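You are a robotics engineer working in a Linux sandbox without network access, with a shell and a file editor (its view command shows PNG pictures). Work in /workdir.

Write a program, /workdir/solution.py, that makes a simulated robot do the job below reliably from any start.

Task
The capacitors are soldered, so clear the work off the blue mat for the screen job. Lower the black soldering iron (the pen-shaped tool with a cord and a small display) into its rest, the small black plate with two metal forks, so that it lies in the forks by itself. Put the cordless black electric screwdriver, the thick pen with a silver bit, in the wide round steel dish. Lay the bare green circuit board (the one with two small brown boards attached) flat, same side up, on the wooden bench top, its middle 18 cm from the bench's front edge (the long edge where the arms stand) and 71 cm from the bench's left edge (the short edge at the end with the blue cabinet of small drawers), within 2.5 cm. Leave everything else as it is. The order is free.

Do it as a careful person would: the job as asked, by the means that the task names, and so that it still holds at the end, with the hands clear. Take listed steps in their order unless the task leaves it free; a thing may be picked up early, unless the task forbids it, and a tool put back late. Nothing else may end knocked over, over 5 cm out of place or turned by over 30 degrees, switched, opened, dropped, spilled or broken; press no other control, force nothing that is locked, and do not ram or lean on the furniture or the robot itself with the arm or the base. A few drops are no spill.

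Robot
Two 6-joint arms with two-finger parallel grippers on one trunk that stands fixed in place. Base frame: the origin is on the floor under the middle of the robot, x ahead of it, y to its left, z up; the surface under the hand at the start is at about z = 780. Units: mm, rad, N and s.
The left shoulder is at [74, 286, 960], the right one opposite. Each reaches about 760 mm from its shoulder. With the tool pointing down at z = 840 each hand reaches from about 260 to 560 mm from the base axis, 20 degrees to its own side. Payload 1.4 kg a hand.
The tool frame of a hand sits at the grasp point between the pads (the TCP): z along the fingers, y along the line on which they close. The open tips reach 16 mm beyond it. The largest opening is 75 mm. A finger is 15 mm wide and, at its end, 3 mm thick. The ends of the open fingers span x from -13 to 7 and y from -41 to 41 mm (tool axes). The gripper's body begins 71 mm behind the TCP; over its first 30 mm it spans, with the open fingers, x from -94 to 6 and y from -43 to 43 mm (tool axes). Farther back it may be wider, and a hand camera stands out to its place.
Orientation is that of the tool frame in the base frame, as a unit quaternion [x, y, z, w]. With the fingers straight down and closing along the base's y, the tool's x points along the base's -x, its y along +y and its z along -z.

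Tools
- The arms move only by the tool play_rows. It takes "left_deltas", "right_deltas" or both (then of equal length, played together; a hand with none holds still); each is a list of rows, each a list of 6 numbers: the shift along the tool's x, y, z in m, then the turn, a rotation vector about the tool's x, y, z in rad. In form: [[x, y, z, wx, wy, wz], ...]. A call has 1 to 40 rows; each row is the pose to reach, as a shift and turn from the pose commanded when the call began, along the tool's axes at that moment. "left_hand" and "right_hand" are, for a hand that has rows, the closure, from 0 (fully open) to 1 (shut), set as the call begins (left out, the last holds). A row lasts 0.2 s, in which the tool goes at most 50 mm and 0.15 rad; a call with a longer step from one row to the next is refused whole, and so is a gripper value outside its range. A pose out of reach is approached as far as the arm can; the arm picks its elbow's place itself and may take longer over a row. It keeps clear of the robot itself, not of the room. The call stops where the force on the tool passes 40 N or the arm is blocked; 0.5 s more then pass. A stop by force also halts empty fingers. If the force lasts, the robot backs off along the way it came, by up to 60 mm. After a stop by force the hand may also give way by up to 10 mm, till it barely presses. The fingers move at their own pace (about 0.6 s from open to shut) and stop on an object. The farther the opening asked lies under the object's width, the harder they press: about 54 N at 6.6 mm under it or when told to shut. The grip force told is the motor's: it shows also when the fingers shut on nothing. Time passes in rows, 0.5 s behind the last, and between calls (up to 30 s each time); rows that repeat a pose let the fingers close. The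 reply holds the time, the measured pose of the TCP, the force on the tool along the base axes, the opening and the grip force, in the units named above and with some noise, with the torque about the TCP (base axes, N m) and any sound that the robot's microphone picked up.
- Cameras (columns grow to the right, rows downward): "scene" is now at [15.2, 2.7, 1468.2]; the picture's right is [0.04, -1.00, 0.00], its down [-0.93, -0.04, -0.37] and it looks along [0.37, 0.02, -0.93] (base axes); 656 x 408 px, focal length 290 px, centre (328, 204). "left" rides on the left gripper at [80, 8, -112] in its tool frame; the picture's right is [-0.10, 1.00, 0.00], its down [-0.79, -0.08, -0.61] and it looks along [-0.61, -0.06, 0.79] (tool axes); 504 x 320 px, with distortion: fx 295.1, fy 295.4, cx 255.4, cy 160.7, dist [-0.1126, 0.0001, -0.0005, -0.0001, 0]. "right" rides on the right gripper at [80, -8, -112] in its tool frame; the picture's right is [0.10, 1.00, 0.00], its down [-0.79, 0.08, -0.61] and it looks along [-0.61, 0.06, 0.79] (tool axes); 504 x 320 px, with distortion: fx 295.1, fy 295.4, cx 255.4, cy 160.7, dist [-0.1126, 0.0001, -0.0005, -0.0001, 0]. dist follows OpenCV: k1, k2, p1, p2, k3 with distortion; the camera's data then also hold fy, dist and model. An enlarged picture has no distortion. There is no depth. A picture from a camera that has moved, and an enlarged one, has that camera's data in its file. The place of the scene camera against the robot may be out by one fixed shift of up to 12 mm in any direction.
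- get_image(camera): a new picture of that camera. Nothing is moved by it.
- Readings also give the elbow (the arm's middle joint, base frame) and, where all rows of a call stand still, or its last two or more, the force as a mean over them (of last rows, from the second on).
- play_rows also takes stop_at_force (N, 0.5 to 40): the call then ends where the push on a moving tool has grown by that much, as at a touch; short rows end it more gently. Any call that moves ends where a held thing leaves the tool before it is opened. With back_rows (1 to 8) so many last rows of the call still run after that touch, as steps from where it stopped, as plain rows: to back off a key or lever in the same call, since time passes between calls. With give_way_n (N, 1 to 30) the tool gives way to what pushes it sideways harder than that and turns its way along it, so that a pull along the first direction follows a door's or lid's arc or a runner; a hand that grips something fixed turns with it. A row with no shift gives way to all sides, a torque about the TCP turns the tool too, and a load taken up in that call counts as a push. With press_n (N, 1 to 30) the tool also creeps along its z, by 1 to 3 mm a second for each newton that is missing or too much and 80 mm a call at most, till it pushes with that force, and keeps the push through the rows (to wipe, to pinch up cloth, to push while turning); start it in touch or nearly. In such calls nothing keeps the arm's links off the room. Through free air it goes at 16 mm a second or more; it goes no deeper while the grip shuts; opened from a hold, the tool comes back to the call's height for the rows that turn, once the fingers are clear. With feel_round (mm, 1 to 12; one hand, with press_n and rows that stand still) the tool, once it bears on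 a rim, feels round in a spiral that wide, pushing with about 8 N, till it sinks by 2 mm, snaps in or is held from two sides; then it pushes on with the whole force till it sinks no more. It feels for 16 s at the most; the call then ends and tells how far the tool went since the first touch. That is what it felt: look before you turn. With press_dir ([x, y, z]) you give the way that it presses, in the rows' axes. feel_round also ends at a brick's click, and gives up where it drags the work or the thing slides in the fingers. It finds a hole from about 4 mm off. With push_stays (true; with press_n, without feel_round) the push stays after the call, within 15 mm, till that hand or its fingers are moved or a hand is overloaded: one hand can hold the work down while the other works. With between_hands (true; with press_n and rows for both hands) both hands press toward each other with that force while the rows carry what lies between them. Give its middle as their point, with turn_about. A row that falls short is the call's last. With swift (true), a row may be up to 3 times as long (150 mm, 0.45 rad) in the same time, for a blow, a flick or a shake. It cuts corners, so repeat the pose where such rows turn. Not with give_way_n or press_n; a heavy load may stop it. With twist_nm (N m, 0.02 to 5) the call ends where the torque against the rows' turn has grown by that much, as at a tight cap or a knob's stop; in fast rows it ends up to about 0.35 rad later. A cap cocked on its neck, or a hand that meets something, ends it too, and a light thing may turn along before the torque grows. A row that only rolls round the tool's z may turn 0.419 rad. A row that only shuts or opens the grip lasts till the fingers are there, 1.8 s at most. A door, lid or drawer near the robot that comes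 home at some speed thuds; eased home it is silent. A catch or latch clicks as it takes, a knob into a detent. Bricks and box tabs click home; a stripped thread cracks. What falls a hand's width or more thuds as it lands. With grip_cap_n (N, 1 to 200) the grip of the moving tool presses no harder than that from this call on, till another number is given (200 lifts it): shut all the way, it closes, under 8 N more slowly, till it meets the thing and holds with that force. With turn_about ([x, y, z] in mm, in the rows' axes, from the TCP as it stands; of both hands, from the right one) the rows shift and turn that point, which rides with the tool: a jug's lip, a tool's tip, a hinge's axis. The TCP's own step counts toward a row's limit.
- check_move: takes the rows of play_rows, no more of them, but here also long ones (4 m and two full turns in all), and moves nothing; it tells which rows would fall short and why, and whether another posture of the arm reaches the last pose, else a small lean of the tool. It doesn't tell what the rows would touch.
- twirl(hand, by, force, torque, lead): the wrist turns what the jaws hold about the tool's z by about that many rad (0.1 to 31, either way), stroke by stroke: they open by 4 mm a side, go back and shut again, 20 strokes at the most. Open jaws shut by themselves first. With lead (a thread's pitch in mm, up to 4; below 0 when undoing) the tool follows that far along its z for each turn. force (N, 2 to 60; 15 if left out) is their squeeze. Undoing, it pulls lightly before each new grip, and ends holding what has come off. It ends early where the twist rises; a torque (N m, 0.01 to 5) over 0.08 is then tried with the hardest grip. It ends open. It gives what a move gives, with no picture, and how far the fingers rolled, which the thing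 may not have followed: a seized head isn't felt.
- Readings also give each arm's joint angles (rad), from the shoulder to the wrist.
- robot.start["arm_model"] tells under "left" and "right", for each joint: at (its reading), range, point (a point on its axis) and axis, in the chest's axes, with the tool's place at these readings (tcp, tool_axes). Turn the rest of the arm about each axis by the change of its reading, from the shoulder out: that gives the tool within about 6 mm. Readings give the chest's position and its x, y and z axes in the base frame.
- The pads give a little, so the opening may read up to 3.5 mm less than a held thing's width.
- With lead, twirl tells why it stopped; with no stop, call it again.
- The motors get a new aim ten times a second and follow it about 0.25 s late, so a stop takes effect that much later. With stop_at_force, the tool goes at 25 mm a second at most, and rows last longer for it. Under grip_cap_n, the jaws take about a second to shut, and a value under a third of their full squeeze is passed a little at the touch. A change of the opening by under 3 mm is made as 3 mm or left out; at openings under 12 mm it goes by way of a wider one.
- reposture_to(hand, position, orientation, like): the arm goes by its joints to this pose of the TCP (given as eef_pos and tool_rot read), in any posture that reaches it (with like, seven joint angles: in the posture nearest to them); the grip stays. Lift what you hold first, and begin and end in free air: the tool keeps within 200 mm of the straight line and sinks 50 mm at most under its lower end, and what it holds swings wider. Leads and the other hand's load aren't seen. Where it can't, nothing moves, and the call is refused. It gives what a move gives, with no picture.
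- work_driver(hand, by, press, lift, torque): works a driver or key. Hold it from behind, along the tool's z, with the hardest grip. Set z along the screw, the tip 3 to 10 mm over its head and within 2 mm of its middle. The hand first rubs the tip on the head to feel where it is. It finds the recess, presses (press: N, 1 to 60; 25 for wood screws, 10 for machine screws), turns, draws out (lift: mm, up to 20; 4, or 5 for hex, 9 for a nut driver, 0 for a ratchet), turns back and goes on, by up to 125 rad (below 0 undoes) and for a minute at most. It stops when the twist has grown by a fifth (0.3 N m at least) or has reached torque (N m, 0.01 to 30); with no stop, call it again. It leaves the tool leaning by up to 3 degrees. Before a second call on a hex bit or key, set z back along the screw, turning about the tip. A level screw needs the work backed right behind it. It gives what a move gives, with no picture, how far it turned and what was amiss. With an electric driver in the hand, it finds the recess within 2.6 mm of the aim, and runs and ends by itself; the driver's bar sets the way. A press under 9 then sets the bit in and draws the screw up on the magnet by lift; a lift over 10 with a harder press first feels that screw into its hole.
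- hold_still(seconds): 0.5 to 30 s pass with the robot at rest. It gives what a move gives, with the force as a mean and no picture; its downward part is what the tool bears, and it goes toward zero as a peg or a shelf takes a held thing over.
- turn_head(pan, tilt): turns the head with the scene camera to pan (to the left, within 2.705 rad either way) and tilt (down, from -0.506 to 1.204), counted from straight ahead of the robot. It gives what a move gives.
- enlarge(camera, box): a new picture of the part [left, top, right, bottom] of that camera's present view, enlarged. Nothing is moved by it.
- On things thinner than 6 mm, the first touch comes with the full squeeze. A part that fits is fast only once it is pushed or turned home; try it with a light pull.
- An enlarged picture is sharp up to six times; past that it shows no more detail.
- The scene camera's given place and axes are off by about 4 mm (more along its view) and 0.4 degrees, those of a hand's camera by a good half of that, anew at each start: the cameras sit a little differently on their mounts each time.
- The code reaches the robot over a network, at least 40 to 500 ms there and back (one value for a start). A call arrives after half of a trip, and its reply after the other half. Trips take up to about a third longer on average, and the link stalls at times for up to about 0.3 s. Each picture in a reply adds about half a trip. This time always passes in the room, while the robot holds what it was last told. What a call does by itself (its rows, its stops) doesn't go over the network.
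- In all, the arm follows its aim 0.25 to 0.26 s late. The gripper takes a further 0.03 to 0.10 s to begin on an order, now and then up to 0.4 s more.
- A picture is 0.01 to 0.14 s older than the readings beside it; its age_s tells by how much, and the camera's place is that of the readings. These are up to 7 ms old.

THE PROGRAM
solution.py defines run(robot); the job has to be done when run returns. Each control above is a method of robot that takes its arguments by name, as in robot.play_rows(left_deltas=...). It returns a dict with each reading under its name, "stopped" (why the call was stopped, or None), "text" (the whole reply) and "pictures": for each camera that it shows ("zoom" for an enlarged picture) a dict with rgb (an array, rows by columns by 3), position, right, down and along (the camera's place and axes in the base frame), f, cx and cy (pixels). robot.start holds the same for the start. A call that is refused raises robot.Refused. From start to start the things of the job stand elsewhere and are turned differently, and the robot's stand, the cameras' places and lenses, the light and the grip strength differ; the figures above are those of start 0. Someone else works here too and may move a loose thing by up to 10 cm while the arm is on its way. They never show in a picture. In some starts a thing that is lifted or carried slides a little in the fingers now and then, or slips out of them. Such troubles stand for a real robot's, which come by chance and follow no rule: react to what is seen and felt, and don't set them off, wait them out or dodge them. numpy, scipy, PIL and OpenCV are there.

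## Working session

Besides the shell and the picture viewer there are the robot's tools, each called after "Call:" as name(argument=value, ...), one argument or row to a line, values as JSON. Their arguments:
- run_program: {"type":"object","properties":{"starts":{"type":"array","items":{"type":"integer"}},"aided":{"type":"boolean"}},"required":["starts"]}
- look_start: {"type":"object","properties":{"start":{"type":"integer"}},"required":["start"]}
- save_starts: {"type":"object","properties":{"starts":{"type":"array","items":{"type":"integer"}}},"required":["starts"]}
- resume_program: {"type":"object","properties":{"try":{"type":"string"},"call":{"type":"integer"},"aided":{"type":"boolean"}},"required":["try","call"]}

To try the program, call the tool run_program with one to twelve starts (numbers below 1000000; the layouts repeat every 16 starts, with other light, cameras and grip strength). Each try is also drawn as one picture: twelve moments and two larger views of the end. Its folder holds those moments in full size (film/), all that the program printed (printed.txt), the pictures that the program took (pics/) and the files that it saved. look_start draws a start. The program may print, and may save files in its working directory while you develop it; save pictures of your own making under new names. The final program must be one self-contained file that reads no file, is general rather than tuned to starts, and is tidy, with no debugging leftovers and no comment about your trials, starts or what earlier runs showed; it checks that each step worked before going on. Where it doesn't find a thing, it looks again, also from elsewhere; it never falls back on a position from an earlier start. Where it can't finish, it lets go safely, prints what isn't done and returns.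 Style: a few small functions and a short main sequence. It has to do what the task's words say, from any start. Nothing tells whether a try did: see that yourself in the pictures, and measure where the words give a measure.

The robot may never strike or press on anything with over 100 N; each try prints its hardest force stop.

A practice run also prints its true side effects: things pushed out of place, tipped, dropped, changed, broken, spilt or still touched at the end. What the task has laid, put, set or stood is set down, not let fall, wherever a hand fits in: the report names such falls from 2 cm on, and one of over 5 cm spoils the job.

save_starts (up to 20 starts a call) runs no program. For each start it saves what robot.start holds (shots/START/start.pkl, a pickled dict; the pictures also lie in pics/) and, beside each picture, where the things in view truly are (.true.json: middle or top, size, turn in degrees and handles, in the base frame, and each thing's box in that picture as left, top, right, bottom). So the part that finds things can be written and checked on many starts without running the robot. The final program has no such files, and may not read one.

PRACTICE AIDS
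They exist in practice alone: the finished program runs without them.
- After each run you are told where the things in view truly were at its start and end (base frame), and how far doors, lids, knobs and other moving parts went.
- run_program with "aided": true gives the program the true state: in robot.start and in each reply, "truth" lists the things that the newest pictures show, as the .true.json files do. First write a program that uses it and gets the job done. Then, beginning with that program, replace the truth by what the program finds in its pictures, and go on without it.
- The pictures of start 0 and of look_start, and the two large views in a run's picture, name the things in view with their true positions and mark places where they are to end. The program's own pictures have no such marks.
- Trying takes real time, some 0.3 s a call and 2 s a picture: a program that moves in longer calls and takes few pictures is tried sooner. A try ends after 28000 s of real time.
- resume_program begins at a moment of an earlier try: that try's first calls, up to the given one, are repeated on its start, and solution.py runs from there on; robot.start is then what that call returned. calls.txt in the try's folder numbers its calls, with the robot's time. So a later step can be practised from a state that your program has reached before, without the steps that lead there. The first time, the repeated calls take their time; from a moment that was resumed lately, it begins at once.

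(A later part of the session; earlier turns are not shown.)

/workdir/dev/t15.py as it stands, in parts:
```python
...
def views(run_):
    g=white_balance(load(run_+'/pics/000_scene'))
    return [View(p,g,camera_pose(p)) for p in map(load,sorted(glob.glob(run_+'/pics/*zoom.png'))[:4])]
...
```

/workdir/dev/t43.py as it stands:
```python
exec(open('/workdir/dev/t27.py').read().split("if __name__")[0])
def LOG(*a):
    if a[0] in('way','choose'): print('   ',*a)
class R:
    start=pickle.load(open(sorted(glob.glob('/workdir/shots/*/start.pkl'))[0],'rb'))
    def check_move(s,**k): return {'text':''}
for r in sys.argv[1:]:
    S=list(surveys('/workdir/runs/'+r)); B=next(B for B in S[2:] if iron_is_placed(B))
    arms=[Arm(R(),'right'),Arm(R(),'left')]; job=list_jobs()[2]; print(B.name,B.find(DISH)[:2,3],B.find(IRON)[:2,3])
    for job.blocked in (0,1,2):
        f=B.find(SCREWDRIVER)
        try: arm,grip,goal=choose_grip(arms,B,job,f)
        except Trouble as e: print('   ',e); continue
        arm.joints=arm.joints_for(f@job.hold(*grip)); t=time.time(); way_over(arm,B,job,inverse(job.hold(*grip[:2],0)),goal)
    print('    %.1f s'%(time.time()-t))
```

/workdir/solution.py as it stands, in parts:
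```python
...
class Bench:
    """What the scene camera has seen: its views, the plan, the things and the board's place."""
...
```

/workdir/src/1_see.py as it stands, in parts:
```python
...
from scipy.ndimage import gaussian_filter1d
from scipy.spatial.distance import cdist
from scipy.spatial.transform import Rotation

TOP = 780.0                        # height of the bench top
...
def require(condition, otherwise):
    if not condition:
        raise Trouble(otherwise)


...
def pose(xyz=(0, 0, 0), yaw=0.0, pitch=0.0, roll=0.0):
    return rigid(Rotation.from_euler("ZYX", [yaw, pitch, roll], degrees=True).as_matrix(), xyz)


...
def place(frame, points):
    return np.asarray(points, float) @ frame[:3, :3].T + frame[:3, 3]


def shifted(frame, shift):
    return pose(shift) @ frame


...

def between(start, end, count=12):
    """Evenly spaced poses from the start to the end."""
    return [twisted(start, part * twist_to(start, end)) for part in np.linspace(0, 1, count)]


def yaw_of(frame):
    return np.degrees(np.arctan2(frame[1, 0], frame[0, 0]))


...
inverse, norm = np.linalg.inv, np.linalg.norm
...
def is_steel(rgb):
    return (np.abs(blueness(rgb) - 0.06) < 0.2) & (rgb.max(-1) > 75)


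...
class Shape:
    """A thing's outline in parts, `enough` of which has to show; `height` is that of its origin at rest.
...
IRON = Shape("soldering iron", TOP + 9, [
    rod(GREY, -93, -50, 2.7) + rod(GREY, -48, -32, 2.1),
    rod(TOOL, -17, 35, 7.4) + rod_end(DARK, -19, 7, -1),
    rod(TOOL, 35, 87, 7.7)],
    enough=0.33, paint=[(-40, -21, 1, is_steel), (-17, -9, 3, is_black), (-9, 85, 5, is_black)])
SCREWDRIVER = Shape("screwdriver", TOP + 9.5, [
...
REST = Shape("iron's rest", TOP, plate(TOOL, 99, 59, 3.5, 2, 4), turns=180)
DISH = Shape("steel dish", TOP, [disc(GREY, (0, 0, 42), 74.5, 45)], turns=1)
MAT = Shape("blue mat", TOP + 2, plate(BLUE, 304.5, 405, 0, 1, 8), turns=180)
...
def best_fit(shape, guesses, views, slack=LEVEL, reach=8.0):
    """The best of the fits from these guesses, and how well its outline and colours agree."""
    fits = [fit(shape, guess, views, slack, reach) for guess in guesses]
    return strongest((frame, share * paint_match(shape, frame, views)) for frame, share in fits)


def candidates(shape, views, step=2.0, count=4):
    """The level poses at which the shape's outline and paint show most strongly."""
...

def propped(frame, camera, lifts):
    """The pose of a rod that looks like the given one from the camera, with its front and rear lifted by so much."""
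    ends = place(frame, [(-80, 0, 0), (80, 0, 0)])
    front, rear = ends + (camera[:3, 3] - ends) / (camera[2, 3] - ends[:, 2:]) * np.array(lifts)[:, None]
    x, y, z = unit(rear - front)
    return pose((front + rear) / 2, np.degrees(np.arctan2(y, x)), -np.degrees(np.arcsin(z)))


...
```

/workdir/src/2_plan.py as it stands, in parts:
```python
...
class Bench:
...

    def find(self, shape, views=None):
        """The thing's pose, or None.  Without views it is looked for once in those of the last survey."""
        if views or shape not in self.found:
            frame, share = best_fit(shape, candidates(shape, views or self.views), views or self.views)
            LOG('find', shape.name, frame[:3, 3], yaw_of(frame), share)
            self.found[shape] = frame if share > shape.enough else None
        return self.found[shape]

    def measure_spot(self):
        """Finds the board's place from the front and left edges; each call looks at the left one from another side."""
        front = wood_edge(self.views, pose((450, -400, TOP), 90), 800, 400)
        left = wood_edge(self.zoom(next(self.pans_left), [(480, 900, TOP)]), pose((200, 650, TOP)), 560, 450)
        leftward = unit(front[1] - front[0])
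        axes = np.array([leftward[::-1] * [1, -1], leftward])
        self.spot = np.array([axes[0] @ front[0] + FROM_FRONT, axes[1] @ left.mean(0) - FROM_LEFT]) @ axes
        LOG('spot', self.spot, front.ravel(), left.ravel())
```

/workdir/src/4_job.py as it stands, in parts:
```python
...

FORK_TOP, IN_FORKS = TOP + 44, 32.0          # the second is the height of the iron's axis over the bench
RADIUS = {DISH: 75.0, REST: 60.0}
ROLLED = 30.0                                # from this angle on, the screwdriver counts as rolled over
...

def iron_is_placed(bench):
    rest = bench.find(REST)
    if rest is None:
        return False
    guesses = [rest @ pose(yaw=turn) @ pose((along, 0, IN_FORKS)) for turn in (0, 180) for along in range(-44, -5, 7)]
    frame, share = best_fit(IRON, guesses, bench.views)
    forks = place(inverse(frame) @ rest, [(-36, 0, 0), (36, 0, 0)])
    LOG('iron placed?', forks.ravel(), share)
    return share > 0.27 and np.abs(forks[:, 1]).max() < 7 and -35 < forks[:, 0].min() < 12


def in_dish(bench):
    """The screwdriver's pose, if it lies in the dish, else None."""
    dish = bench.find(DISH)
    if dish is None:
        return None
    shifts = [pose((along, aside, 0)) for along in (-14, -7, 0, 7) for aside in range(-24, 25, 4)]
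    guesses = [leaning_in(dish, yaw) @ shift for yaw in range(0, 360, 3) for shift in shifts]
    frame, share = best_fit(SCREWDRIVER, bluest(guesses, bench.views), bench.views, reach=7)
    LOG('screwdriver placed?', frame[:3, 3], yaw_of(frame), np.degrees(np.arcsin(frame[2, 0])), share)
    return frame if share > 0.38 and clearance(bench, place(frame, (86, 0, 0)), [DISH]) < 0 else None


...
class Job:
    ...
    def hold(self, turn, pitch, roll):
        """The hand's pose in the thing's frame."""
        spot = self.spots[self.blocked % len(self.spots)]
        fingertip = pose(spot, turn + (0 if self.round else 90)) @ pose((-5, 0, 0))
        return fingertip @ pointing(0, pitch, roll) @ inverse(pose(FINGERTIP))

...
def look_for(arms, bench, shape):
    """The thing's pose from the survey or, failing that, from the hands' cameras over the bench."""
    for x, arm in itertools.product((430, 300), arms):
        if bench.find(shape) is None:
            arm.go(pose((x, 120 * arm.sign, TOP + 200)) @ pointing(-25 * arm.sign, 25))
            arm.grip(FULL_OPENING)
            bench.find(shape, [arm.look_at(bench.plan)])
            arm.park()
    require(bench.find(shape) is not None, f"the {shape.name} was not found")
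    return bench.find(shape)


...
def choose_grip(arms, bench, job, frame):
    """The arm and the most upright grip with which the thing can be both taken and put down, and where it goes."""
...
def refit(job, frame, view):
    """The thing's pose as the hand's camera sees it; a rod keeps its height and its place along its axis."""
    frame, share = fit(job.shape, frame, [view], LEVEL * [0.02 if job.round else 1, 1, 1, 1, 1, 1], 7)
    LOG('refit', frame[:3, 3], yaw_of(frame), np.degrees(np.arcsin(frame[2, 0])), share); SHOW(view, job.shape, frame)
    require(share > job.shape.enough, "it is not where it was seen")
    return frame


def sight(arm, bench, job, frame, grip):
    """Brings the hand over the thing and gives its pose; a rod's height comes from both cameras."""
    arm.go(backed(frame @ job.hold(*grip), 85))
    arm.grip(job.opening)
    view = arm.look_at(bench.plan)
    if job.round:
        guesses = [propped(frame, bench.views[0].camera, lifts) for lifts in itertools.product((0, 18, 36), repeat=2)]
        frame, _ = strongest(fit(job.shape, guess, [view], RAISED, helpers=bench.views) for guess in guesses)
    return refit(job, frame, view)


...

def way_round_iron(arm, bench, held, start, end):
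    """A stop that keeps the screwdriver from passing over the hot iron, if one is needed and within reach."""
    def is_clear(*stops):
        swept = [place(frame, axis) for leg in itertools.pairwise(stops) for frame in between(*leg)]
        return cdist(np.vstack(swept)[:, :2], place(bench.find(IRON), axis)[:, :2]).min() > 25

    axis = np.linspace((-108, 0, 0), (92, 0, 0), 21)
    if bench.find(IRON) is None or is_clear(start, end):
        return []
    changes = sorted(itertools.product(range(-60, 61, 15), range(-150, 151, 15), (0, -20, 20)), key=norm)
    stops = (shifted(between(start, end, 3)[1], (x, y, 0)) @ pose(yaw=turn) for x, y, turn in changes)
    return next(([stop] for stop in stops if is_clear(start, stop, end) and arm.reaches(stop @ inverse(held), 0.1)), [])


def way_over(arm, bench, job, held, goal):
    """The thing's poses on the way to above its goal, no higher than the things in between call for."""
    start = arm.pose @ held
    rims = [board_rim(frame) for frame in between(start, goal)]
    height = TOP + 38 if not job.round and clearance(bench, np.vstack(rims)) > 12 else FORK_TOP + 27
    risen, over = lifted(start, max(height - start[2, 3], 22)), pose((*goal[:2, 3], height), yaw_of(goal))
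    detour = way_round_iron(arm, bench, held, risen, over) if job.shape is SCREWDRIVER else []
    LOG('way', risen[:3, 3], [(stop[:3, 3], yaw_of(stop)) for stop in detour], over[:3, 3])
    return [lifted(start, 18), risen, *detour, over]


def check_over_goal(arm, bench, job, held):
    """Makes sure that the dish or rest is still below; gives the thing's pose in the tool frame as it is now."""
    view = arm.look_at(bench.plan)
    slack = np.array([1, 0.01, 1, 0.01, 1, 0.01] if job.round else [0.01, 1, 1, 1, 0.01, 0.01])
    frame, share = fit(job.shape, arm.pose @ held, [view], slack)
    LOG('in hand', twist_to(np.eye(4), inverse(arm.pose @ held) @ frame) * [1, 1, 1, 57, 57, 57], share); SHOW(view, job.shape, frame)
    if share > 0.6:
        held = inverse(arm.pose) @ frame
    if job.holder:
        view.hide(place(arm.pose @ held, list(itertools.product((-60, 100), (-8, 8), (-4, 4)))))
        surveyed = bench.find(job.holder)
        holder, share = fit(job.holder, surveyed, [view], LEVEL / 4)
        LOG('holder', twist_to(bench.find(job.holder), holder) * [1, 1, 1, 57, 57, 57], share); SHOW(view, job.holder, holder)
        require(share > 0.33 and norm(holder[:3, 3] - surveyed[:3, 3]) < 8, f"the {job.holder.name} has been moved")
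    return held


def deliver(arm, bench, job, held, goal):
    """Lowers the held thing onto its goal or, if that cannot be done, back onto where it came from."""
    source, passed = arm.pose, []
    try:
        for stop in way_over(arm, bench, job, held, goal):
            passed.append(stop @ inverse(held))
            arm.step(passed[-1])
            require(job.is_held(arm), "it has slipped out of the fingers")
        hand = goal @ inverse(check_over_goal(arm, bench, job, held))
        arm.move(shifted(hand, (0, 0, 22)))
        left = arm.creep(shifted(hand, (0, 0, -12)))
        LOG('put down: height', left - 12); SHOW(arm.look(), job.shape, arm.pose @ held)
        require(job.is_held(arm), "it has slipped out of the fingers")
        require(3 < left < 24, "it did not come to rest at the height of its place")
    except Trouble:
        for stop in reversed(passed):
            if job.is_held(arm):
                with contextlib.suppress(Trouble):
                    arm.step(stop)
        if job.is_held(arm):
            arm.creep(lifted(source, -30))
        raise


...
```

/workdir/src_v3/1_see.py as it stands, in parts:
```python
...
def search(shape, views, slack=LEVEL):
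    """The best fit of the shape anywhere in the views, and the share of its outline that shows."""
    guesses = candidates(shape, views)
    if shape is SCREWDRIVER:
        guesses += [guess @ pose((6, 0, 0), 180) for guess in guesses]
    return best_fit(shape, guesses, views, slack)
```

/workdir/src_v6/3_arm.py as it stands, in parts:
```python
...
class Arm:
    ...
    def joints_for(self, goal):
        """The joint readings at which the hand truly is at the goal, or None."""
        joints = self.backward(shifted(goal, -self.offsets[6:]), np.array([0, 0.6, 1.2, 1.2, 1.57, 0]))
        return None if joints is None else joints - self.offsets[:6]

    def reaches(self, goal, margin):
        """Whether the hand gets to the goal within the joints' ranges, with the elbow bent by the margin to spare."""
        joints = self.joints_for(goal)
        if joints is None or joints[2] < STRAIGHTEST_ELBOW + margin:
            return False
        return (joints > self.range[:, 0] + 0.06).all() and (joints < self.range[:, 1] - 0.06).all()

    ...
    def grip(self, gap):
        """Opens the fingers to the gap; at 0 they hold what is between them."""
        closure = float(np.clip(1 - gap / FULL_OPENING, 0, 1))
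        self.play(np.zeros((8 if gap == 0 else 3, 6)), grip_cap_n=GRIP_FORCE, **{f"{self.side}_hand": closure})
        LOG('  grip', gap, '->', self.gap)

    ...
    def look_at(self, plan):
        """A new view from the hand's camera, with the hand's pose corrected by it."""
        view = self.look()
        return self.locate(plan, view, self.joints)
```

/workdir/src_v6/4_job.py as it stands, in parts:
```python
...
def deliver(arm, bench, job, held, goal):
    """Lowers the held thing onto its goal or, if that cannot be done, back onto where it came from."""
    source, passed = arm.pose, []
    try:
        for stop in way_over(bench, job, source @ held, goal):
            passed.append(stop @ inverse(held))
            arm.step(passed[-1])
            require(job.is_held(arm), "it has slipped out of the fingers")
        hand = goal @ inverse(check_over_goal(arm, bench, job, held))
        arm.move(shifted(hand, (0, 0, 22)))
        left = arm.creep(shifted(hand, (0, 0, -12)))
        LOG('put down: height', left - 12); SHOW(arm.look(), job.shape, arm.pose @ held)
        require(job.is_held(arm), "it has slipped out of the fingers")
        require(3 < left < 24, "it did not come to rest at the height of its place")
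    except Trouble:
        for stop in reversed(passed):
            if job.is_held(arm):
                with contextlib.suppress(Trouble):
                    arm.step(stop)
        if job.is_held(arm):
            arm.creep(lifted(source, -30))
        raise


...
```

```bash
cd /workdir && python3 - <<'EOF'
p='/workdir/src/1_see.py'; s=open(p).read()
s=s.replace("enough=0.33, paint=[(-40,","enough=0.45, paint=[(-40,")
s=s.replace("& (rgb.max(-1) > 75)","& (rgb.max(-1) > 100)")
s=s.replace('''def propped(frame, camera, lifts):
    """The pose of a rod that looks like the given one from the camera, with its front and rear lifted by so much."""
    ends = place(frame, [(-80, 0, 0), (80, 0, 0)])
    front, rear = ends + (camera[:3, 3] - ends) / (camera[2, 3] - ends[:, 2:]) * np.array(lifts)[:, None]
''','''def propped(frame, camera, heights):
    """The pose of a rod that looks like the given one from the camera, with its front and rear at these heights."""
    ends = place(frame, [(-80, 0, 0), (80, 0, 0)])
    front, rear = ends + (camera[:3, 3] - ends) * ((heights - ends[:, 2]) / (camera[2, 3] - ends[:, 2]))[:, None]
''')
s=s.replace('''DISH = Shape(''','''IN_FORKS = 32.0                    # the height of the iron's axis over the bench as it lies in the rest
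DISH = Shape(''')
open(p,'w').write(s)
p='/workdir/src/2_plan.py'; s=open(p).read()
a=s.index('    def find(self'); b=s.index('    def measure_spot')
s=s[:a]+'''    def search(self, shape, views):
        """The thing's pose in the views, or None.  The iron shows poorly over its rest, so it is sought there first."""
        if shape is IRON and self.find(REST) is not None:
            seats = [pose(yaw=turn) @ pose((along, 0, IN_FORKS)) for turn in (0, 180) for along in range(-44, -5, 7)]
            frame, share = best_fit(IRON, self.find(REST) @ np.array(seats), views)
            LOG('seated?', frame[:3, 3], yaw_of(frame), share)
            if share > 0.27:
                return frame
        frame, share = best_fit(shape, candidates(shape, views), views)
        LOG('find', shape.name, frame[:3, 3], yaw_of(frame), share)
        return frame if share > shape.enough else None

    def find(self, shape):
        """The thing's pose as of the last survey, or None."""
        if shape not in self.found:
            self.found[shape] = self.search(shape, self.views)
        return self.found[shape]

'''+s[b:]
open(p,'w').write(s)
p='/workdir/src/4_job.py'; s=open(p).read()
s=s.replace('''FORK_TOP, IN_FORKS = TOP + 44, 32.0          # the second is the height of the iron's axis over the bench
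''','''FORK_TOP = TOP + 44
''')
a=s.index('def iron_is_placed'); b=s.index('def in_dish')
s=s[:a]+'''def iron_is_placed(bench):
    frame, rest = bench.find(IRON), bench.find(REST)
    if frame is None or rest is None:
        return False
    forks = place(inverse(frame) @ rest, [(-36, 0, IN_FORKS), (36, 0, IN_FORKS)])
    LOG('iron placed?', forks.ravel())
    return np.abs(forks[:, 1:]).max() < 7 and -35 < forks[:, 0].min() < 12


'''+s[b:]
s=s.replace("            bench.find(shape, [arm.look_at(bench.plan)])\n","            bench.found[shape] = bench.search(shape, [arm.look_at(bench.plan)])\n")
s=s.replace('''        guesses = [propped(frame, bench.views[0].camera, lifts) for lifts in itertools.product((0, 18, 36), repeat=2)]
''','''        heights = job.shape.height + np.array(list(itertools.product((0, 18, 36), repeat=2)))
        guesses = [propped(frame, bench.views[0].camera, ends) for ends in heights]
''')
s=s.replace('require(share > job.shape.enough, "it is not','require(share > job.shape.enough - 0.1, "it is not')
open(p,'w').write(s)
EOF
grep -n "bench.find(.*,\|self.find(.*," src/*.py; cat >> dev/t43.py <<'EOF'
    job.blocked=0; arm,grip,goal=choose_grip(arms,B,job,f); held=inverse(job.hold(*grip[:2],0)); arm.joints=arm.joints_for(f@job.hold(*grip))
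    _,start,*_,end=way_over(arm,B,job,held,goal)
    axis=np.linspace((-108,0,0),(92,0,0),21)
    gap=lambda *stops: cdist(np.vstack([place(fr,axis) for leg in itertools.pairwise(stops) for fr in between(*leg)])[:,:2],place(B.find(IRON),axis)[:,:2]).min()
    print('  gaps',gap(start,start),gap(end,end),gap(start,end))
    for turn in (-40,-20,0):
      print('  turn',turn)
      for x in range(90,-31,-30):
        print('  ',x,' '.join('%3d%s'%(gap(start,st,end),'*' if arm.reaches(st@inverse(held),0.1) else ' ') for y in range(0,181,30) for st in [shifted(between(start,end,3)[1],(x,y,0))@pose(yaw=turn)]))
EOF
python3 dev/t43.py 017_start1008 024_start1016  | sed 's/np.float64//g; s/array//g' | cut -c1-150
```

```text
src/2_plan.py:147:            frame, share = best_fit(IRON, self.find(REST) @ np.array(seats), views)
src/4_job.py:13:    gaps = [norm(np.atleast_2d(points)[:, :2] - bench.find(holder)[:2, 3], axis=1).min() - RADIUS[holder]
src/4_job.py:56:    goals = [leaning_in(bench.find(DISH), yaw_of(frame) + turn) for turn in sorted(range(-180, 180, 15), key=abs)]
src/4_job.py:68:    frame, rest = bench.find(IRON), bench.find(REST)
src/4_job.py:137:    require(bench.find(shape) is not None, f"the {shape.name} was not found")
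src/4_job.py:219:        return cdist(np.vstack(swept)[:, :2], place(bench.find(IRON), axis)[:, :2]).min() > 25
src/4_job.py:222:    if bench.find(IRON) is None or is_clear(start, end):
src/4_job.py:252:        LOG('holder', twist_to(bench.find(job.holder), holder) * [1, 1, 1, 57, 57, 57], share); SHOW(view, job.holder, holder)
017_start1008:125 [336.92 -45.22] [ 404.79 -201.22]
    choose right 0.36 180 13 0 [358.42 -23.75 821.18] -135.04610400730067
    way [ 529.7  -117.78  851.  ] [(([504.06, -10.76, 851.  ]), (-155.0446769176436))] [358.42 -23.75 851.  ]
    choose right 0.36 180 10 0 [358.42 -23.75 821.18] -135.04610400730067
    way [ 529.7  -117.77  851.  ] [(([504.06, -10.76, 851.  ]), (-155.04457338523278))] [358.42 -23.75 851.  ]
    choose right 0.36 180 22 0 [358.42 -23.75 821.18] -135.04610400730067
    way [ 529.69 -117.78  851.  ] [(([459.06,  34.23, 851.  ]), (-115.04611607314004))] [358.42 -23.75 851.  ]
    0.8 s
    choose right 0.36 180 13 0 [358.42 -23.75 821.18] -135.04610400730067
    way [ 529.7  -117.78  851.  ] [(([504.06, -10.76, 851.  ]), (-155.0446769176436))] [358.42 -23.75 851.  ]
  gaps 59.398914879296136 83.70383115991747 2.9954822706418893
  turn -40
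   90  12*  33   40   42   43   44   46 
   60   9*  16*  23*  27   30   33   35 
   30   4*   3*   7*  15*  18   22   25 
   0   1*   0*   1*   3*  10*  11   16 
   -30   1*   3*   2*   1*   1*   1*  11 
  turn -20
   90   1*  10   32   48   49   51   51 
   60   2*  12*  25*  31   35   37   40 
   30   1*   5*   7*  15*  21   25   29 
   0   0*   1*   1*   1*   9*  14   18 
   -30   1*   2*   3*   3*   4*   7*   7 
  turn 0
   90   3*   4   12   31   47   59   59 
   60   2*   1*  16*  36   43   45   47 
   30   1*   3*  10*  19*  27   32   34 
   0   2*   1*   3*   3*  10*  18   22 
   -30   3*   2*   3*   2*   5*   4*  14 
024_start1016:310 [247.21 -72.66] [407.77 -90.33]
    choose right 0.36 180 22 0 [268.45 -50.93 821.18] -134.3613090534686
    way [534.37 -17.73 851.  ] [] [268.45 -50.93 851.  ]
    choose right 0.36 180 16 0 [268.45 -50.93 821.18] -134.3613090534686
    way [534.39 -17.72 851.  ] [] [268.45 -50.93 851.  ]
    choose right 0.36 180 31 -8 [268.45 -50.93 821.18] -134.3613090534686
    way [533.73 -17.11 851.  ] [] [268.45 -50.93 851.  ]
    1.3 s
    choose right 0.36 180 22 0 [268.45 -50.93 821.18] -134.3613090534686
    way [534.37 -17.73 851.  ] [] [268.45 -50.93 851.  ]
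  gaps 62.6788152983255 59.15544648531414 1.028192926682526
  turn -40
   90   2*   0*   1*   2*  10   20   29 
   60   0*   0*   2*   1*   1*   7   17 
   30   1*   0*   2*   1*   2*   3    4 
   0   0*   0*   1*   1*   4*   3*   1 
   -30   1*   0*   1*   0*   0*   1*   2*
  turn -20
   90   0*   0*   0*   2*  12   25   32 
   60   1*   1*   0*   1*   2*   8   16 
   30   0*   0*   1*   2*   1*   4*   1 
   0   1*   1*   1*   3*   0*   3*   5*
   -30   1*   1*   2*   4*   1*   2*   3*
  turn 0
   90   0*   1*   1*   1*   1   12   31 
   60   0*   1*   1*   0*   3*  11   21 
   30   2*   1*   2*   2*   1*   3*   3 
   0   0*   1*   1*   2*   2*   1*   5*
   -30   1*   3*   3*   2*   1*   3*   0*
```

```bash
cd /workdir && python3 - <<'EOF'
p='/workdir/src/4_job.py'; s=open(p).read()
old=open('/workdir/src_v6/4_job.py').read()
a=s.index('def way_round_iron('); b=s.index('def check_over_goal(')
s=s[:a]+old[old.index('def way_over('):old.index('def check_over_goal(')]+s[b:]
s=s.replace("for stop in way_over(arm, bench, job, held, goal):","for stop in way_over(bench, job, source @ held, goal):")
open(p,'w').write(s)
p='/workdir/src/1_see.py'; s=open(p).read()
a=s.index('def between('); b=s.index('def yaw_of(')
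s=s[:a]+s[b:]
s=s.replace("from scipy.spatial.distance import cdist\n","")
open(p,'w').write(s)
EOF
cat > dev/hook_spot.py <<'EOF'


_list_jobs = list_jobs


def list_jobs():
    jobs = _list_jobs()
    k = _forced[0]
    jobs[2].spots = jobs[2].spots[k:] + jobs[2].spots[:k]
    LOG('FORCED', jobs[2].spots)
    return jobs


_forced = [1]
_run2 = run


def run(robot):
    _forced[0] = FORCE(robot)
    _run2(robot)


def FORCE(robot):
    return 1 + int(abs(robot.start['right_eef_pos'][1] * 10 + robot.start['left_eef_pos'][0] * 10)) % 2
EOF
cat src/*.py dev/hook.py dev/hook_spot.py > solution.py && python3 -c "import solution" && rm -rf __pycache__; cat dev/sum.py | head -40
```

```text
import sys,re,glob
for run in sys.argv[1:]:
    out=[]
    for l in open(run+'/log.txt'):
        w=l.split()
        if len(w)<2: out.append(l.strip()); continue
        if w[1]=='refit': out.append('fit'+w[-1][1:])
        elif w[1]=='down': out.append('dn%.1f'%float(w[2]))
        elif w[1]=='choose': 
            c=w[0]+' '+w[2][0].upper()+'/'.join(w[3:7])+'>'+w[-1].split('.')[0]
            if out and out[-1].startswith('fit') : c='/'.join(w[4:7])
            out.append(c)
        elif w[1]=='holder': out.append('holder'+w[-1][1:])
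        elif w[1]=='in': out.append('hand['+','.join('%.0f'%float(x) for x in re.findall(r'-?\d+\.\d*',l.split('[')[1].split(']')[0]))+']'+w[-1][1:])
        elif w[1]=='put': out.append('put'+w[-1])
        elif w[1]=='TROUBLE': out.append('TROUBLE('+('slip' if 'left the tool' in l else ' '.join(w[2:])[:60])+')')
        elif w[1]=='DONE': out.append('DONE%d'%(l.count(',')+1 if "[]" not in l else 0))
        elif w[1]=='JOB': out.append('\n  ['+w[2]+']')
        elif w[1]=='roll': out.append('roll%s/%s'%(w[2],w[3]))
        elif w[1]=='check' and 'short' in l: out.append('x')
        elif w[1]=='!!' and 'left the tool' not in l: out.append('!!'+w[0]+re.sub(r".*(stopped|out of reach|heard)",r"\1",l.strip())[:50])
        elif w[1]=='match' and float(w[2])<0.4: out.append('nomatch'+w[2])
        elif not w[0].isdigit(): out.append(l.strip()[:100])
    print(run.split('/')[-1],' '.join(out))
```

Call:
run_program(
  starts=[48,50,53,54,56,59],
  aided=true,
)

```text
start 48: the program ran to its end; ended at 373 s after 235 calls; force stops 0; side effects: none; picture: runs/025_start48/film.png
truly, at the start (base frame, mm): soldering iron middle [519.0, -99.0, 797.0], turned -89.0 degrees; soldering iron cradle top [410.0, -220.0, 806.0], turned -90.0 degrees; electric screwdriver middle [552.0, -124.0, 790.0], turned -135.0 degrees; steel parts dish middle [344.0, -48.0, 801.0], turned 120.0 degrees; green circuit board middle [560.0, 37.0, 789.0], turned -55.0 degrees; workbench front strip top [305.0, 0.0, 780.0], turned -90.0 degrees; soldering iron rest middle [410.0, -220.0, 802.0], turned -90.0 degrees; brown power board middle [491.0, 65.0, 792.0], turned to -0.0 degrees (shut -12.0, open 35.0); four-wire ribbon middle [508.0, 71.0, 788.0], turned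 to 0.0 degrees (shut -35.0, open 5.0); brown headphone board middle [520.0, 102.0, 786.0], turned to 0.0 degrees (shut -30.0, open 30.0); tester key middle [495.0, 266.0, 807.0], slid to -0.0 (shut 0.0, open 2.0); wire nippers middle [582.0, -155.0, 786.0], turned -90.0 degrees; nippers handle middle [598.0, -191.0, 788.0], turned to -0.0 degrees (shut 0.0, open 21.0); tester spring contact middle [476.0, 315.0, 790.0], slid to -0.0 (shut 0.0, open 2.0); volume wheel middle [591.0, 58.0, 790.0], turned to -0.0 degrees (shut 0.0, open 240.0); narrow sorting mat middle [610.0, -276.0, 782.0], turned -90.0 degrees
truly, at the end (base frame, mm): soldering iron middle [410.0, -202.0, 812.0], turned -90.0 degrees; soldering iron cradle top [410.0, -220.0, 806.0], turned -90.0 degrees; electric screwdriver middle [364.0, -27.0, 821.0], turned -135.0 degrees; steel parts dish middle [344.0, -48.0, 801.0], turned 121.0 degrees; green circuit board middle [362.0, 139.0, 787.0], turned -55.0 degrees; workbench front strip top [305.0, 0.0, 780.0], turned -90.0 degrees; solder wire dispenser middle [476.0, 444.0, 788.0], turned -87.0 degrees; tweezers leg middle [463.0, 642.0, 783.0], turned to -0.0 degrees (shut 0.0, open 4.0); brown headphone board middle [325.0, 205.0, 784.0], turned to 4.2 degrees (shut -30.0, open 30.0); tweezers middle [468.0, 631.0, 783.0], turned -86.0 degrees; case screw middle [487.0, -410.0, 782.0], turned -180.0 degrees; brown power board middle [293.0, 167.0, 790.0], turned to -0.5 degrees (shut -12.0, open 35.0); four-wire ribbon middle [312.0, 174.0, 786.0], turned to -4.6 degrees (shut -35.0, open 5.0); soldering iron rest middle [410.0, -220.0, 802.0], turned -90.0 degrees; handheld battery drawer middle [540.0, -482.0, 788.0], slid to 0.1 (shut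 0.0, open 58.0); handheld back shell middle [540.0, -550.0, 803.0], turned -90.0 degrees
truly, parts that move: brown power board turns from -12 (shut) to 35 (open) degrees: -0 at the start, -0.5 to -0 on the way, -0.5 at the end; four-wire ribbon turns from -35 (shut) to 5 (open) degrees: 0 at the start, -4.6 to 0.1 on the way, -4.6 at the end; brown headphone board turns from -30 (shut) to 30 (open) degrees: 0 at the start, 0 to 4.2 on the way, 4.2 at the end; tester key slides from 0 (shut) to 2 (open) mm: -0 at the start, -0 to -0 on the way, -0 at the end; nippers handle turns from 0 (shut) to 21 (open) degrees: -0 at the start, -0 to -0 on the way, -0 at the end; tester spring contact slides from 0 (shut) to 2 (open) mm: -0 at the start, -0 to -0 on the way, -0 at the end; volume wheel turns from 0 (shut) to 240 (open) degrees: -0 at the start, -0 to -0 on the way, 0 at the end; handheld battery drawer slides from 0 (shut) to 58 (open) mm: 0.1 at the start, 0.1 to 0.1 on the way, 0.1 at the end
Could not lay the circuit board on the bench yet: the move was stopped (stopped in row 4 (right hand): the held thing left the tool; the commanded pose is now the measured one).
Could not put the screwdriver in the dish yet: the fingers met something on their way down.

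start 50: the program ran to its end; ended at 245 s after 158 calls; force stops 0; side effects: none; picture: runs/025_start50/film.png
truly, at the start (base frame, mm): soldering iron middle [519.0, -50.0, 797.0], turned -89.0 degrees; soldering iron cradle top [410.0, -170.0, 806.0], turned -90.0 degrees; electric screwdriver middle [552.0, -74.0, 790.0], turned -135.0 degrees; steel parts dish middle [259.0, -62.0, 801.0], turned 135.0 degrees; green circuit board middle [560.0, 87.0, 789.0], turned -55.0 degrees; workbench front strip top [305.0, 50.0, 780.0], turned -90.0 degrees; soldering iron rest middle [410.0, -170.0, 802.0], turned -90.0 degrees; brown power board middle [491.0, 115.0, 792.0], turned to -0.0 degrees (shut -12.0, open 35.0); four-wire ribbon middle [508.0, 121.0, 788.0], turned to 0.0 degrees (shut -35.0, open 5.0); wire nippers middle [582.0, -105.0, 786.0], turned -90.0 degrees; brown headphone board middle [520.0, 152.0, 786.0], turned to 0.0 degrees (shut -30.0, open 30.0); nippers handle middle [598.0, -141.0, 788.0], turned to -0.0 degrees (shut 0.0, open 21.0); narrow sorting mat middle [610.0, -226.0, 782.0], turned -90.0 degrees; tester key middle [495.0, 316.0, 807.0], slid to -0.0 (shut 0.0, open 2.0); volume wheel middle [591.0, 108.0, 790.0], turned to -0.0 degrees (shut 0.0, open 240.0); tester spring contact middle [476.0, 365.0, 790.0], slid to -0.0 (shut 0.0, open 2.0)
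truly, at the end (base frame, mm): soldering iron middle [411.0, -144.0, 812.0], turned -90.0 degrees; soldering iron cradle top [410.0, -170.0, 806.0], turned -90.0 degrees; electric screwdriver middle [280.0, -42.0, 821.0], turned -136.0 degrees; steel parts dish middle [259.0, -62.0, 801.0], turned 135.0 degrees; green circuit board middle [364.0, 189.0, 787.0], turned -55.0 degrees; workbench front strip top [305.0, 50.0, 780.0], turned -90.0 degrees; old 10 F capacitor c9 middle [273.0, 242.0, 789.0], turned -49.0 degrees; old 100 F capacitor c10 middle [303.0, 249.0, 785.0], turned -79.0 degrees; old 100 F capacitor c11 middle [305.0, 242.0, 785.0], turned -78.0 degrees; brown headphone board middle [327.0, 255.0, 784.0], turned to 7.1 degrees (shut -30.0, open 30.0); old 100 F capacitor c8 middle [289.0, 224.0, 792.0], turned -49.0 degrees; brown power board middle [296.0, 217.0, 790.0], turned to 0.0 degrees (shut -12.0, open 35.0); solder wire dispenser middle [476.0, 494.0, 788.0], turned -87.0 degrees; four-wire ribbon middle [315.0, 224.0, 786.0], turned to -4.1 degrees (shut -35.0, open 5.0); old 33 F capacitor c7 middle [299.0, 212.0, 790.0], turned -49.0 degrees; tweezers leg middle [463.0, 692.0, 783.0], turned to -0.0 degrees (shut 0.0, open 4.0)
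truly, parts that move: brown power board turns from -12 (shut) to 35 (open) degrees: -0 at the start, -0 to -0 on the way, 0 at the end; four-wire ribbon turns from -35 (shut) to 5 (open) degrees: 0 at the start, -4.1 to 0 on the way, -4.1 at the end; brown headphone board turns from -30 (shut) to 30 (open) degrees: 0 at the start, -1.4 to 7.1 on the way, 7.1 at the end; nippers handle turns from 0 (shut) to 21 (open) degrees: -0 at the start, -0 to -0 on the way, -0 at the end; tester key slides from 0 (shut) to 2 (open) mm: -0 at the start, -0 to -0 on the way, -0 at the end; volume wheel turns from 0 (shut) to 240 (open) degrees: -0 at the start, -0 to -0 on the way, 0 at the end; tester spring contact slides from 0 (shut) to 2 (open) mm: -0 at the start, -0 to -0 on the way, -0 at the end; handheld battery drawer slides from 0 (shut) to 58 (open) mm: 0.1 at the start, 0.1 to 0.1 on the way, 0.1 at the end

start 53: the program ran to its end; ended at 318 s after 200 calls; force stops 0; side effects: none; picture: runs/025_start53/film.png
truly, at the start (base frame, mm): soldering iron middle [519.0, 0.0, 797.0], turned -89.0 degrees; soldering iron cradle top [410.0, -120.0, 806.0], turned -90.0 degrees; electric screwdriver middle [552.0, -24.0, 790.0], turned -135.0 degrees; steel parts dish middle [314.0, 65.0, 801.0], turned 174.0 degrees; green circuit board middle [560.0, 137.0, 789.0], turned -55.0 degrees; workbench front strip top [305.0, 100.0, 780.0], turned -90.0 degrees; soldering iron rest middle [410.0, -120.0, 802.0], turned -90.0 degrees; brown power board middle [491.0, 165.0, 792.0], turned to -0.0 degrees (shut -12.0, open 35.0); four-wire ribbon middle [508.0, 171.0, 788.0], turned to 0.0 degrees (shut -35.0, open 5.0); brown headphone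 board middle [520.0, 202.0, 786.0], turned to 0.0 degrees (shut -30.0, open 30.0); wire nippers middle [582.0, -55.0, 786.0], turned -90.0 degrees; nippers handle middle [598.0, -91.0, 788.0], turned to -0.0 degrees (shut 0.0, open 21.0); volume wheel middle [591.0, 158.0, 790.0], turned to -0.0 degrees (shut 0.0, open 240.0); tester key middle [495.0, 366.0, 807.0], slid to -0.0 (shut 0.0, open 2.0); narrow sorting mat middle [610.0, -176.0, 782.0], turned -90.0 degrees; large silicone mat middle [622.0, 104.0, 783.0], turned -90.0 degrees
truly, at the end (base frame, mm): soldering iron middle [412.0, -94.0, 812.0], turned -90.0 degrees; soldering iron cradle top [410.0, -120.0, 806.0], turned -90.0 degrees; electric screwdriver middle [335.0, 88.0, 821.0], turned -135.0 degrees; steel parts dish middle [314.0, 65.0, 801.0], turned 175.0 degrees; green circuit board middle [361.0, 237.0, 787.0], turned -54.0 degrees; workbench front strip top [305.0, 100.0, 780.0], turned -90.0 degrees; old 10 F capacitor c9 middle [270.0, 289.0, 789.0], turned -49.0 degrees; old 100 F capacitor c10 middle [303.0, 293.0, 785.0], turned -72.0 degrees; old 100 F capacitor c8 middle [286.0, 270.0, 792.0], turned -49.0 degrees; old 100 F capacitor c11 middle [306.0, 286.0, 785.0], turned -71.0 degrees; brown headphone board middle [326.0, 302.0, 784.0], turned to 17.6 degrees (shut -30.0, open 30.0); brown power board middle [293.0, 264.0, 790.0], turned to -1.1 degrees (shut -12.0, open 35.0); old 33 F capacitor c7 middle [296.0, 259.0, 790.0], turned -49.0 degrees; four-wire ribbon middle [313.0, 271.0, 786.0], turned to -9.7 degrees (shut -35.0, open 5.0); old 100 F capacitor c5 middle [372.0, 248.0, 786.0], turned -48.0 degrees; solder wire dispenser middle [476.0, 544.0, 788.0], turned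 -87.0 degrees
truly, parts that move: brown power board turns from -12 (shut) to 35 (open) degrees: -0 at the start, -1.1 to -0 on the way, -1.1 at the end; four-wire ribbon turns from -35 (shut) to 5 (open) degrees: 0 at the start, -9.7 to 0 on the way, -9.7 at the end; brown headphone board turns from -30 (shut) to 30 (open) degrees: 0 at the start, 0 to 17.6 on the way, 17.6 at the end; nippers handle turns from 0 (shut) to 21 (open) degrees: -0 at the start, -0 to -0 on the way, -0 at the end; volume wheel turns from 0 (shut) to 240 (open) degrees: -0 at the start, -0 to -0 on the way, 0 at the end; tester key slides from 0 (shut) to 2 (open) mm: -0 at the start, -0 to -0 on the way, -0 at the end; handheld battery drawer slides from 0 (shut) to 58 (open) mm: 0.1 at the start, 0.1 to 0.1 on the way, 0.1 at the end; tester spring contact slides from 0 (shut) to 2 (open) mm: -0 at the start, -0 to -0 on the way, -0 at the end
Could not put the screwdriver in the dish yet: the move was stopped (stopped in row 5 (right hand): the held thing left the tool; the commanded pose is now the measured one).

start 54: the program ran to its end; ended at 616 s after 412 calls; force stops 0; side effects: iron rest was pushed out of place; iron was dropped, not set down; iron rest was dropped, not set down; picture: runs/025_start54/film.png
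truly, at the start (base frame, mm): soldering iron middle [569.0, -100.0, 797.0], turned -89.0 degrees; soldering iron cradle top [460.0, -220.0, 806.0], turned -90.0 degrees; electric screwdriver middle [602.0, -124.0, 790.0], turned -135.0 degrees; steel parts dish middle [305.0, -57.0, 801.0], turned -98.0 degrees; green circuit board middle [610.0, 37.0, 789.0], turned -55.0 degrees; workbench front strip top [355.0, 0.0, 780.0], turned -90.0 degrees; soldering iron rest middle [460.0, -220.0, 802.0], turned -90.0 degrees; brown power board middle [541.0, 65.0, 792.0], turned to -0.0 degrees (shut -12.0, open 35.0); four-wire ribbon middle [558.0, 71.0, 788.0], turned to 0.0 degrees (shut -35.0, open 5.0); brown headphone board middle [570.0, 102.0, 786.0], turned to 0.0 degrees (shut -30.0, open 30.0); wire nippers middle [632.0, -155.0, 786.0], turned -90.0 degrees; tester key middle [545.0, 266.0, 807.0], slid to -0.0 (shut 0.0, open 2.0); nippers handle middle [648.0, -191.0, 788.0], turned to -0.0 degrees (shut 0.0, open 21.0); tester spring contact middle [526.0, 315.0, 790.0], slid to -0.0 (shut 0.0, open 2.0); volume wheel middle [641.0, 58.0, 790.0], turned to -0.0 degrees (shut 0.0, open 240.0); narrow sorting mat middle [660.0, -276.0, 782.0], turned -90.0 degrees
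truly, at the end (base frame, mm): soldering iron middle [389.0, -319.0, 814.0], turned -155.0 degrees; soldering iron cradle top [416.0, -306.0, 806.0], turned -156.0 degrees; electric screwdriver middle [328.0, -34.0, 821.0], turned -135.0 degrees; steel parts dish middle [305.0, -57.0, 801.0], turned -98.0 degrees; green circuit board middle [403.0, 134.0, 787.0], turned -55.0 degrees; workbench front strip top [355.0, 0.0, 780.0], turned -90.0 degrees; iron heat key middle [366.0, -330.0, 813.0], slid to -0.0 (shut 0.0, open 1.0); soldering iron rest middle [416.0, -306.0, 802.0], turned -156.0 degrees; soldering iron cord middle [503.0, -555.0, 808.0]; brown headphone board middle [365.0, 199.0, 784.0], turned to 0.6 degrees (shut -30.0, open 30.0); solder wire dispenser middle [526.0, 444.0, 788.0], turned -87.0 degrees; brown power board middle [335.0, 162.0, 790.0], turned to -0.6 degrees (shut -12.0, open 35.0); tweezers leg middle [513.0, 642.0, 783.0], turned to -0.0 degrees (shut 0.0, open 4.0); handheld battery drawer middle [537.0, -515.0, 788.0], slid to 0.0 (shut 0.0, open 58.0); tweezers middle [518.0, 631.0, 783.0], turned -86.0 degrees
truly, parts that move: brown power board turns from -12 (shut) to 35 (open) degrees: -0 at the start, -0.6 to -0 on the way, -0.6 at the end; four-wire ribbon turns from -35 (shut) to 5 (open) degrees: 0 at the start, -1.4 to 0 on the way, -1.4 at the end; brown headphone board turns from -30 (shut) to 30 (open) degrees: 0 at the start, 0 to 0.6 on the way, 0.6 at the end; tester key slides from 0 (shut) to 2 (open) mm: -0 at the start, -0 to -0 on the way, -0 at the end; nippers handle turns from 0 (shut) to 21 (open) degrees: -0 at the start, -0 to -0 on the way, -0 at the end; tester spring contact slides from 0 (shut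) to 2 (open) mm: -0 at the start, -0 to -0 on the way, -0 at the end; volume wheel turns from 0 (shut) to 240 (open) degrees: -0 at the start, -0 to -0 on the way, 0 at the end; handheld battery drawer slides from 0 (shut) to 58 (open) mm: 0.1 at the start, 0 to 0.1 on the way, 0 at the end
Could not lower the soldering iron into its rest yet: it is not where it was seen.
Could not lower the soldering iron into its rest yet: it is not where it was seen.
Could not lower the soldering iron into its rest yet: the iron's rest has been moved.
Could not lower the soldering iron into its rest yet: it is not where it was seen.
Could not lower the soldering iron into its rest yet: it is not where it was seen.
Could not lower the soldering iron into its rest yet: it is not where it was seen.
Could not lower the soldering iron into its rest yet: it is not where it was seen.
Could not lower the soldering iron into its rest yet: it is not where it was seen.
Could not lower the soldering iron into its rest yet: it is not where it was seen.
Could not lower the soldering iron into its rest yet: it is not where it was seen.
Could not lower the soldering iron into its rest yet: it is not where it was seen.
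Not done: lower the soldering iron into its rest.

start 56: the program ran to its end; ended at 304 s after 209 calls; force stops 0; side effects: none; picture: runs/025_start56/film.png
truly, at the start (base frame, mm): soldering iron middle [519.0, 0.0, 797.0], turned -89.0 degrees; soldering iron cradle top [410.0, -120.0, 806.0], turned -90.0 degrees; electric screwdriver middle [552.0, -24.0, 790.0], turned -135.0 degrees; steel parts dish middle [251.0, -79.0, 801.0], turned -160.0 degrees; green circuit board middle [560.0, 137.0, 789.0], turned -55.0 degrees; workbench front strip top [305.0, 100.0, 780.0], turned -90.0 degrees; soldering iron rest middle [410.0, -120.0, 802.0], turned -90.0 degrees; brown power board middle [491.0, 165.0, 792.0], turned to -0.0 degrees (shut -12.0, open 35.0); four-wire ribbon middle [508.0, 171.0, 788.0], turned to 0.0 degrees (shut -35.0, open 5.0); brown headphone board middle [520.0, 202.0, 786.0], turned to 0.0 degrees (shut -30.0, open 30.0); tester key middle [495.0, 366.0, 807.0], slid to -0.0 (shut 0.0, open 2.0); volume wheel middle [591.0, 158.0, 790.0], turned to -0.0 degrees (shut 0.0, open 240.0); wire nippers middle [582.0, -55.0, 786.0], turned -90.0 degrees; tester spring contact middle [476.0, 415.0, 790.0], slid to -0.0 (shut 0.0, open 2.0); parts tester middle [514.0, 390.0, 793.0], turned -90.0 degrees; large silicone mat middle [622.0, 104.0, 783.0], turned -90.0 degrees
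truly, at the end (base frame, mm): soldering iron middle [409.0, -99.0, 812.0], turned -90.0 degrees; soldering iron cradle top [410.0, -120.0, 806.0], turned -90.0 degrees; electric screwdriver middle [263.0, -55.0, 821.0], turned -119.0 degrees; steel parts dish middle [251.0, -79.0, 801.0], turned -161.0 degrees; green circuit board middle [360.0, 240.0, 787.0], turned -55.0 degrees; workbench front strip top [305.0, 100.0, 780.0], turned -90.0 degrees; old 10 F capacitor c9 middle [268.0, 293.0, 789.0], turned -49.0 degrees; old 100 F capacitor c10 middle [297.0, 301.0, 785.0], turned -76.0 degrees; old 100 F capacitor c11 middle [300.0, 294.0, 785.0], turned -77.0 degrees; old 100 F capacitor c8 middle [285.0, 275.0, 792.0], turned -49.0 degrees; brown headphone board middle [322.0, 305.0, 784.0], turned to 1.0 degrees (shut -30.0, open 30.0); brown power board middle [291.0, 268.0, 790.0], turned to -0.0 degrees (shut -12.0, open 35.0); old 33 F capacitor c7 middle [294.0, 263.0, 790.0], turned -49.0 degrees; four-wire ribbon middle [309.0, 275.0, 786.0], turned to -2.9 degrees (shut -35.0, open 5.0); old 10 F capacitor c4 middle [330.0, 220.0, 786.0], turned -55.0 degrees; old 100 F capacitor c5 middle [371.0, 251.0, 786.0], turned -54.0 degrees
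truly, parts that move: brown power board turns from -12 (shut) to 35 (open) degrees: -0 at the start, -0 to -0 on the way, -0 at the end; four-wire ribbon turns from -35 (shut) to 5 (open) degrees: 0 at the start, -2.9 to 0 on the way, -2.9 at the end; brown headphone board turns from -30 (shut) to 30 (open) degrees: 0 at the start, -0.1 to 1 on the way, 1 at the end; tester key slides from 0 (shut) to 2 (open) mm: -0 at the start, -0 to -0 on the way, -0 at the end; volume wheel turns from 0 (shut) to 240 (open) degrees: -0 at the start, -0 to -0 on the way, 0 at the end; tester spring contact slides from 0 (shut) to 2 (open) mm: -0 at the start, -0 to -0 on the way, -0 at the end; handheld battery drawer slides from 0 (shut) to 58 (open) mm: 0.1 at the start, 0.1 to 0.1 on the way, 0.1 at the end; desoldering gun switch turns from -12 (shut) to 12 (open) degrees: -12 at the start, -12 to -12 on the way, -12 at the end
Could not put the screwdriver in the dish yet: the fingers met something on their way down.

start 59: the program ran to its end; ended at 344 s after 199 calls; force stops 0; side effects: none; picture: runs/025_start59/film.png
truly, at the start (base frame, mm): soldering iron middle [519.0, 0.0, 797.0], turned -89.0 degrees; soldering iron cradle top [410.0, -120.0, 806.0], turned -90.0 degrees; electric screwdriver middle [552.0, -24.0, 790.0], turned -135.0 degrees; steel parts dish middle [265.0, 4.0, 801.0], turned 65.0 degrees; green circuit board middle [560.0, 137.0, 789.0], turned -55.0 degrees; workbench front strip top [305.0, 100.0, 780.0], turned -90.0 degrees; soldering iron rest middle [410.0, -120.0, 802.0], turned -90.0 degrees; brown power board middle [491.0, 165.0, 792.0], turned to -0.0 degrees (shut -12.0, open 35.0); four-wire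 ribbon middle [508.0, 171.0, 788.0], turned to 0.0 degrees (shut -35.0, open 5.0); brown headphone board middle [520.0, 202.0, 786.0], turned to 0.0 degrees (shut -30.0, open 30.0); wire nippers middle [582.0, -55.0, 786.0], turned -90.0 degrees; tester key middle [495.0, 366.0, 807.0], slid to -0.0 (shut 0.0, open 2.0); volume wheel middle [591.0, 158.0, 790.0], turned to -0.0 degrees (shut 0.0, open 240.0); nippers handle middle [598.0, -91.0, 788.0], turned to -0.0 degrees (shut 0.0, open 21.0); narrow sorting mat middle [610.0, -176.0, 782.0], turned -90.0 degrees; tester spring contact middle [476.0, 415.0, 790.0], slid to -0.0 (shut 0.0, open 2.0)
truly, at the end (base frame, mm): soldering iron middle [411.0, -93.0, 812.0], turned -92.0 degrees; soldering iron cradle top [410.0, -120.0, 806.0], turned -90.0 degrees; electric screwdriver middle [284.0, 28.0, 821.0], turned -134.0 degrees; steel parts dish middle [265.0, 4.0, 801.0], turned 65.0 degrees; green circuit board middle [367.0, 244.0, 787.0], turned -55.0 degrees; workbench front strip top [305.0, 100.0, 780.0], turned -90.0 degrees; old 10 F capacitor c9 middle [276.0, 297.0, 789.0], turned -50.0 degrees; old 100 F capacitor c10 middle [308.0, 303.0, 785.0], turned -81.0 degrees; old 100 F capacitor c8 middle [292.0, 278.0, 792.0], turned -50.0 degrees; old 100 F capacitor c11 middle [311.0, 296.0, 785.0], turned -84.0 degrees; brown headphone board middle [332.0, 310.0, 784.0], turned to 12.2 degrees (shut -30.0, open 30.0); brown power board middle [299.0, 272.0, 790.0], turned to 0.0 degrees (shut -12.0, open 35.0); old 33 F capacitor c7 middle [302.0, 267.0, 790.0], turned -50.0 degrees; four-wire ribbon middle [319.0, 279.0, 786.0], turned to -7.0 degrees (shut -35.0, open 5.0); old 10 F capacitor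 c4 middle [338.0, 223.0, 786.0], turned -55.0 degrees; old 100 F capacitor c5 middle [379.0, 254.0, 786.0], turned -55.0 degrees
truly, parts that move: brown power board turns from -12 (shut) to 35 (open) degrees: -0 at the start, -0 to -0 on the way, 0 at the end; four-wire ribbon turns from -35 (shut) to 5 (open) degrees: 0 at the start, -7 to 0.1 on the way, -7 at the end; brown headphone board turns from -30 (shut) to 30 (open) degrees: 0 at the start, -0.4 to 12.2 on the way, 12.2 at the end; tester key slides from 0 (shut) to 2 (open) mm: -0 at the start, -0 to -0 on the way, -0 at the end; volume wheel turns from 0 (shut) to 240 (open) degrees: -0 at the start, -0 to -0 on the way, 0 at the end; nippers handle turns from 0 (shut) to 21 (open) degrees: -0 at the start, -0 to -0 on the way, -0 at the end; tester spring contact slides from 0 (shut) to 2 (open) mm: -0 at the start, -0 to -0 on the way, -0 at the end; handheld battery drawer slides from 0 (shut) to 58 (open) mm: 0.1 at the start, 0.1 to 0.1 on the way, 0.1 at the end
Could not put the screwdriver in the dish yet: the fingers met something on their way down.
```

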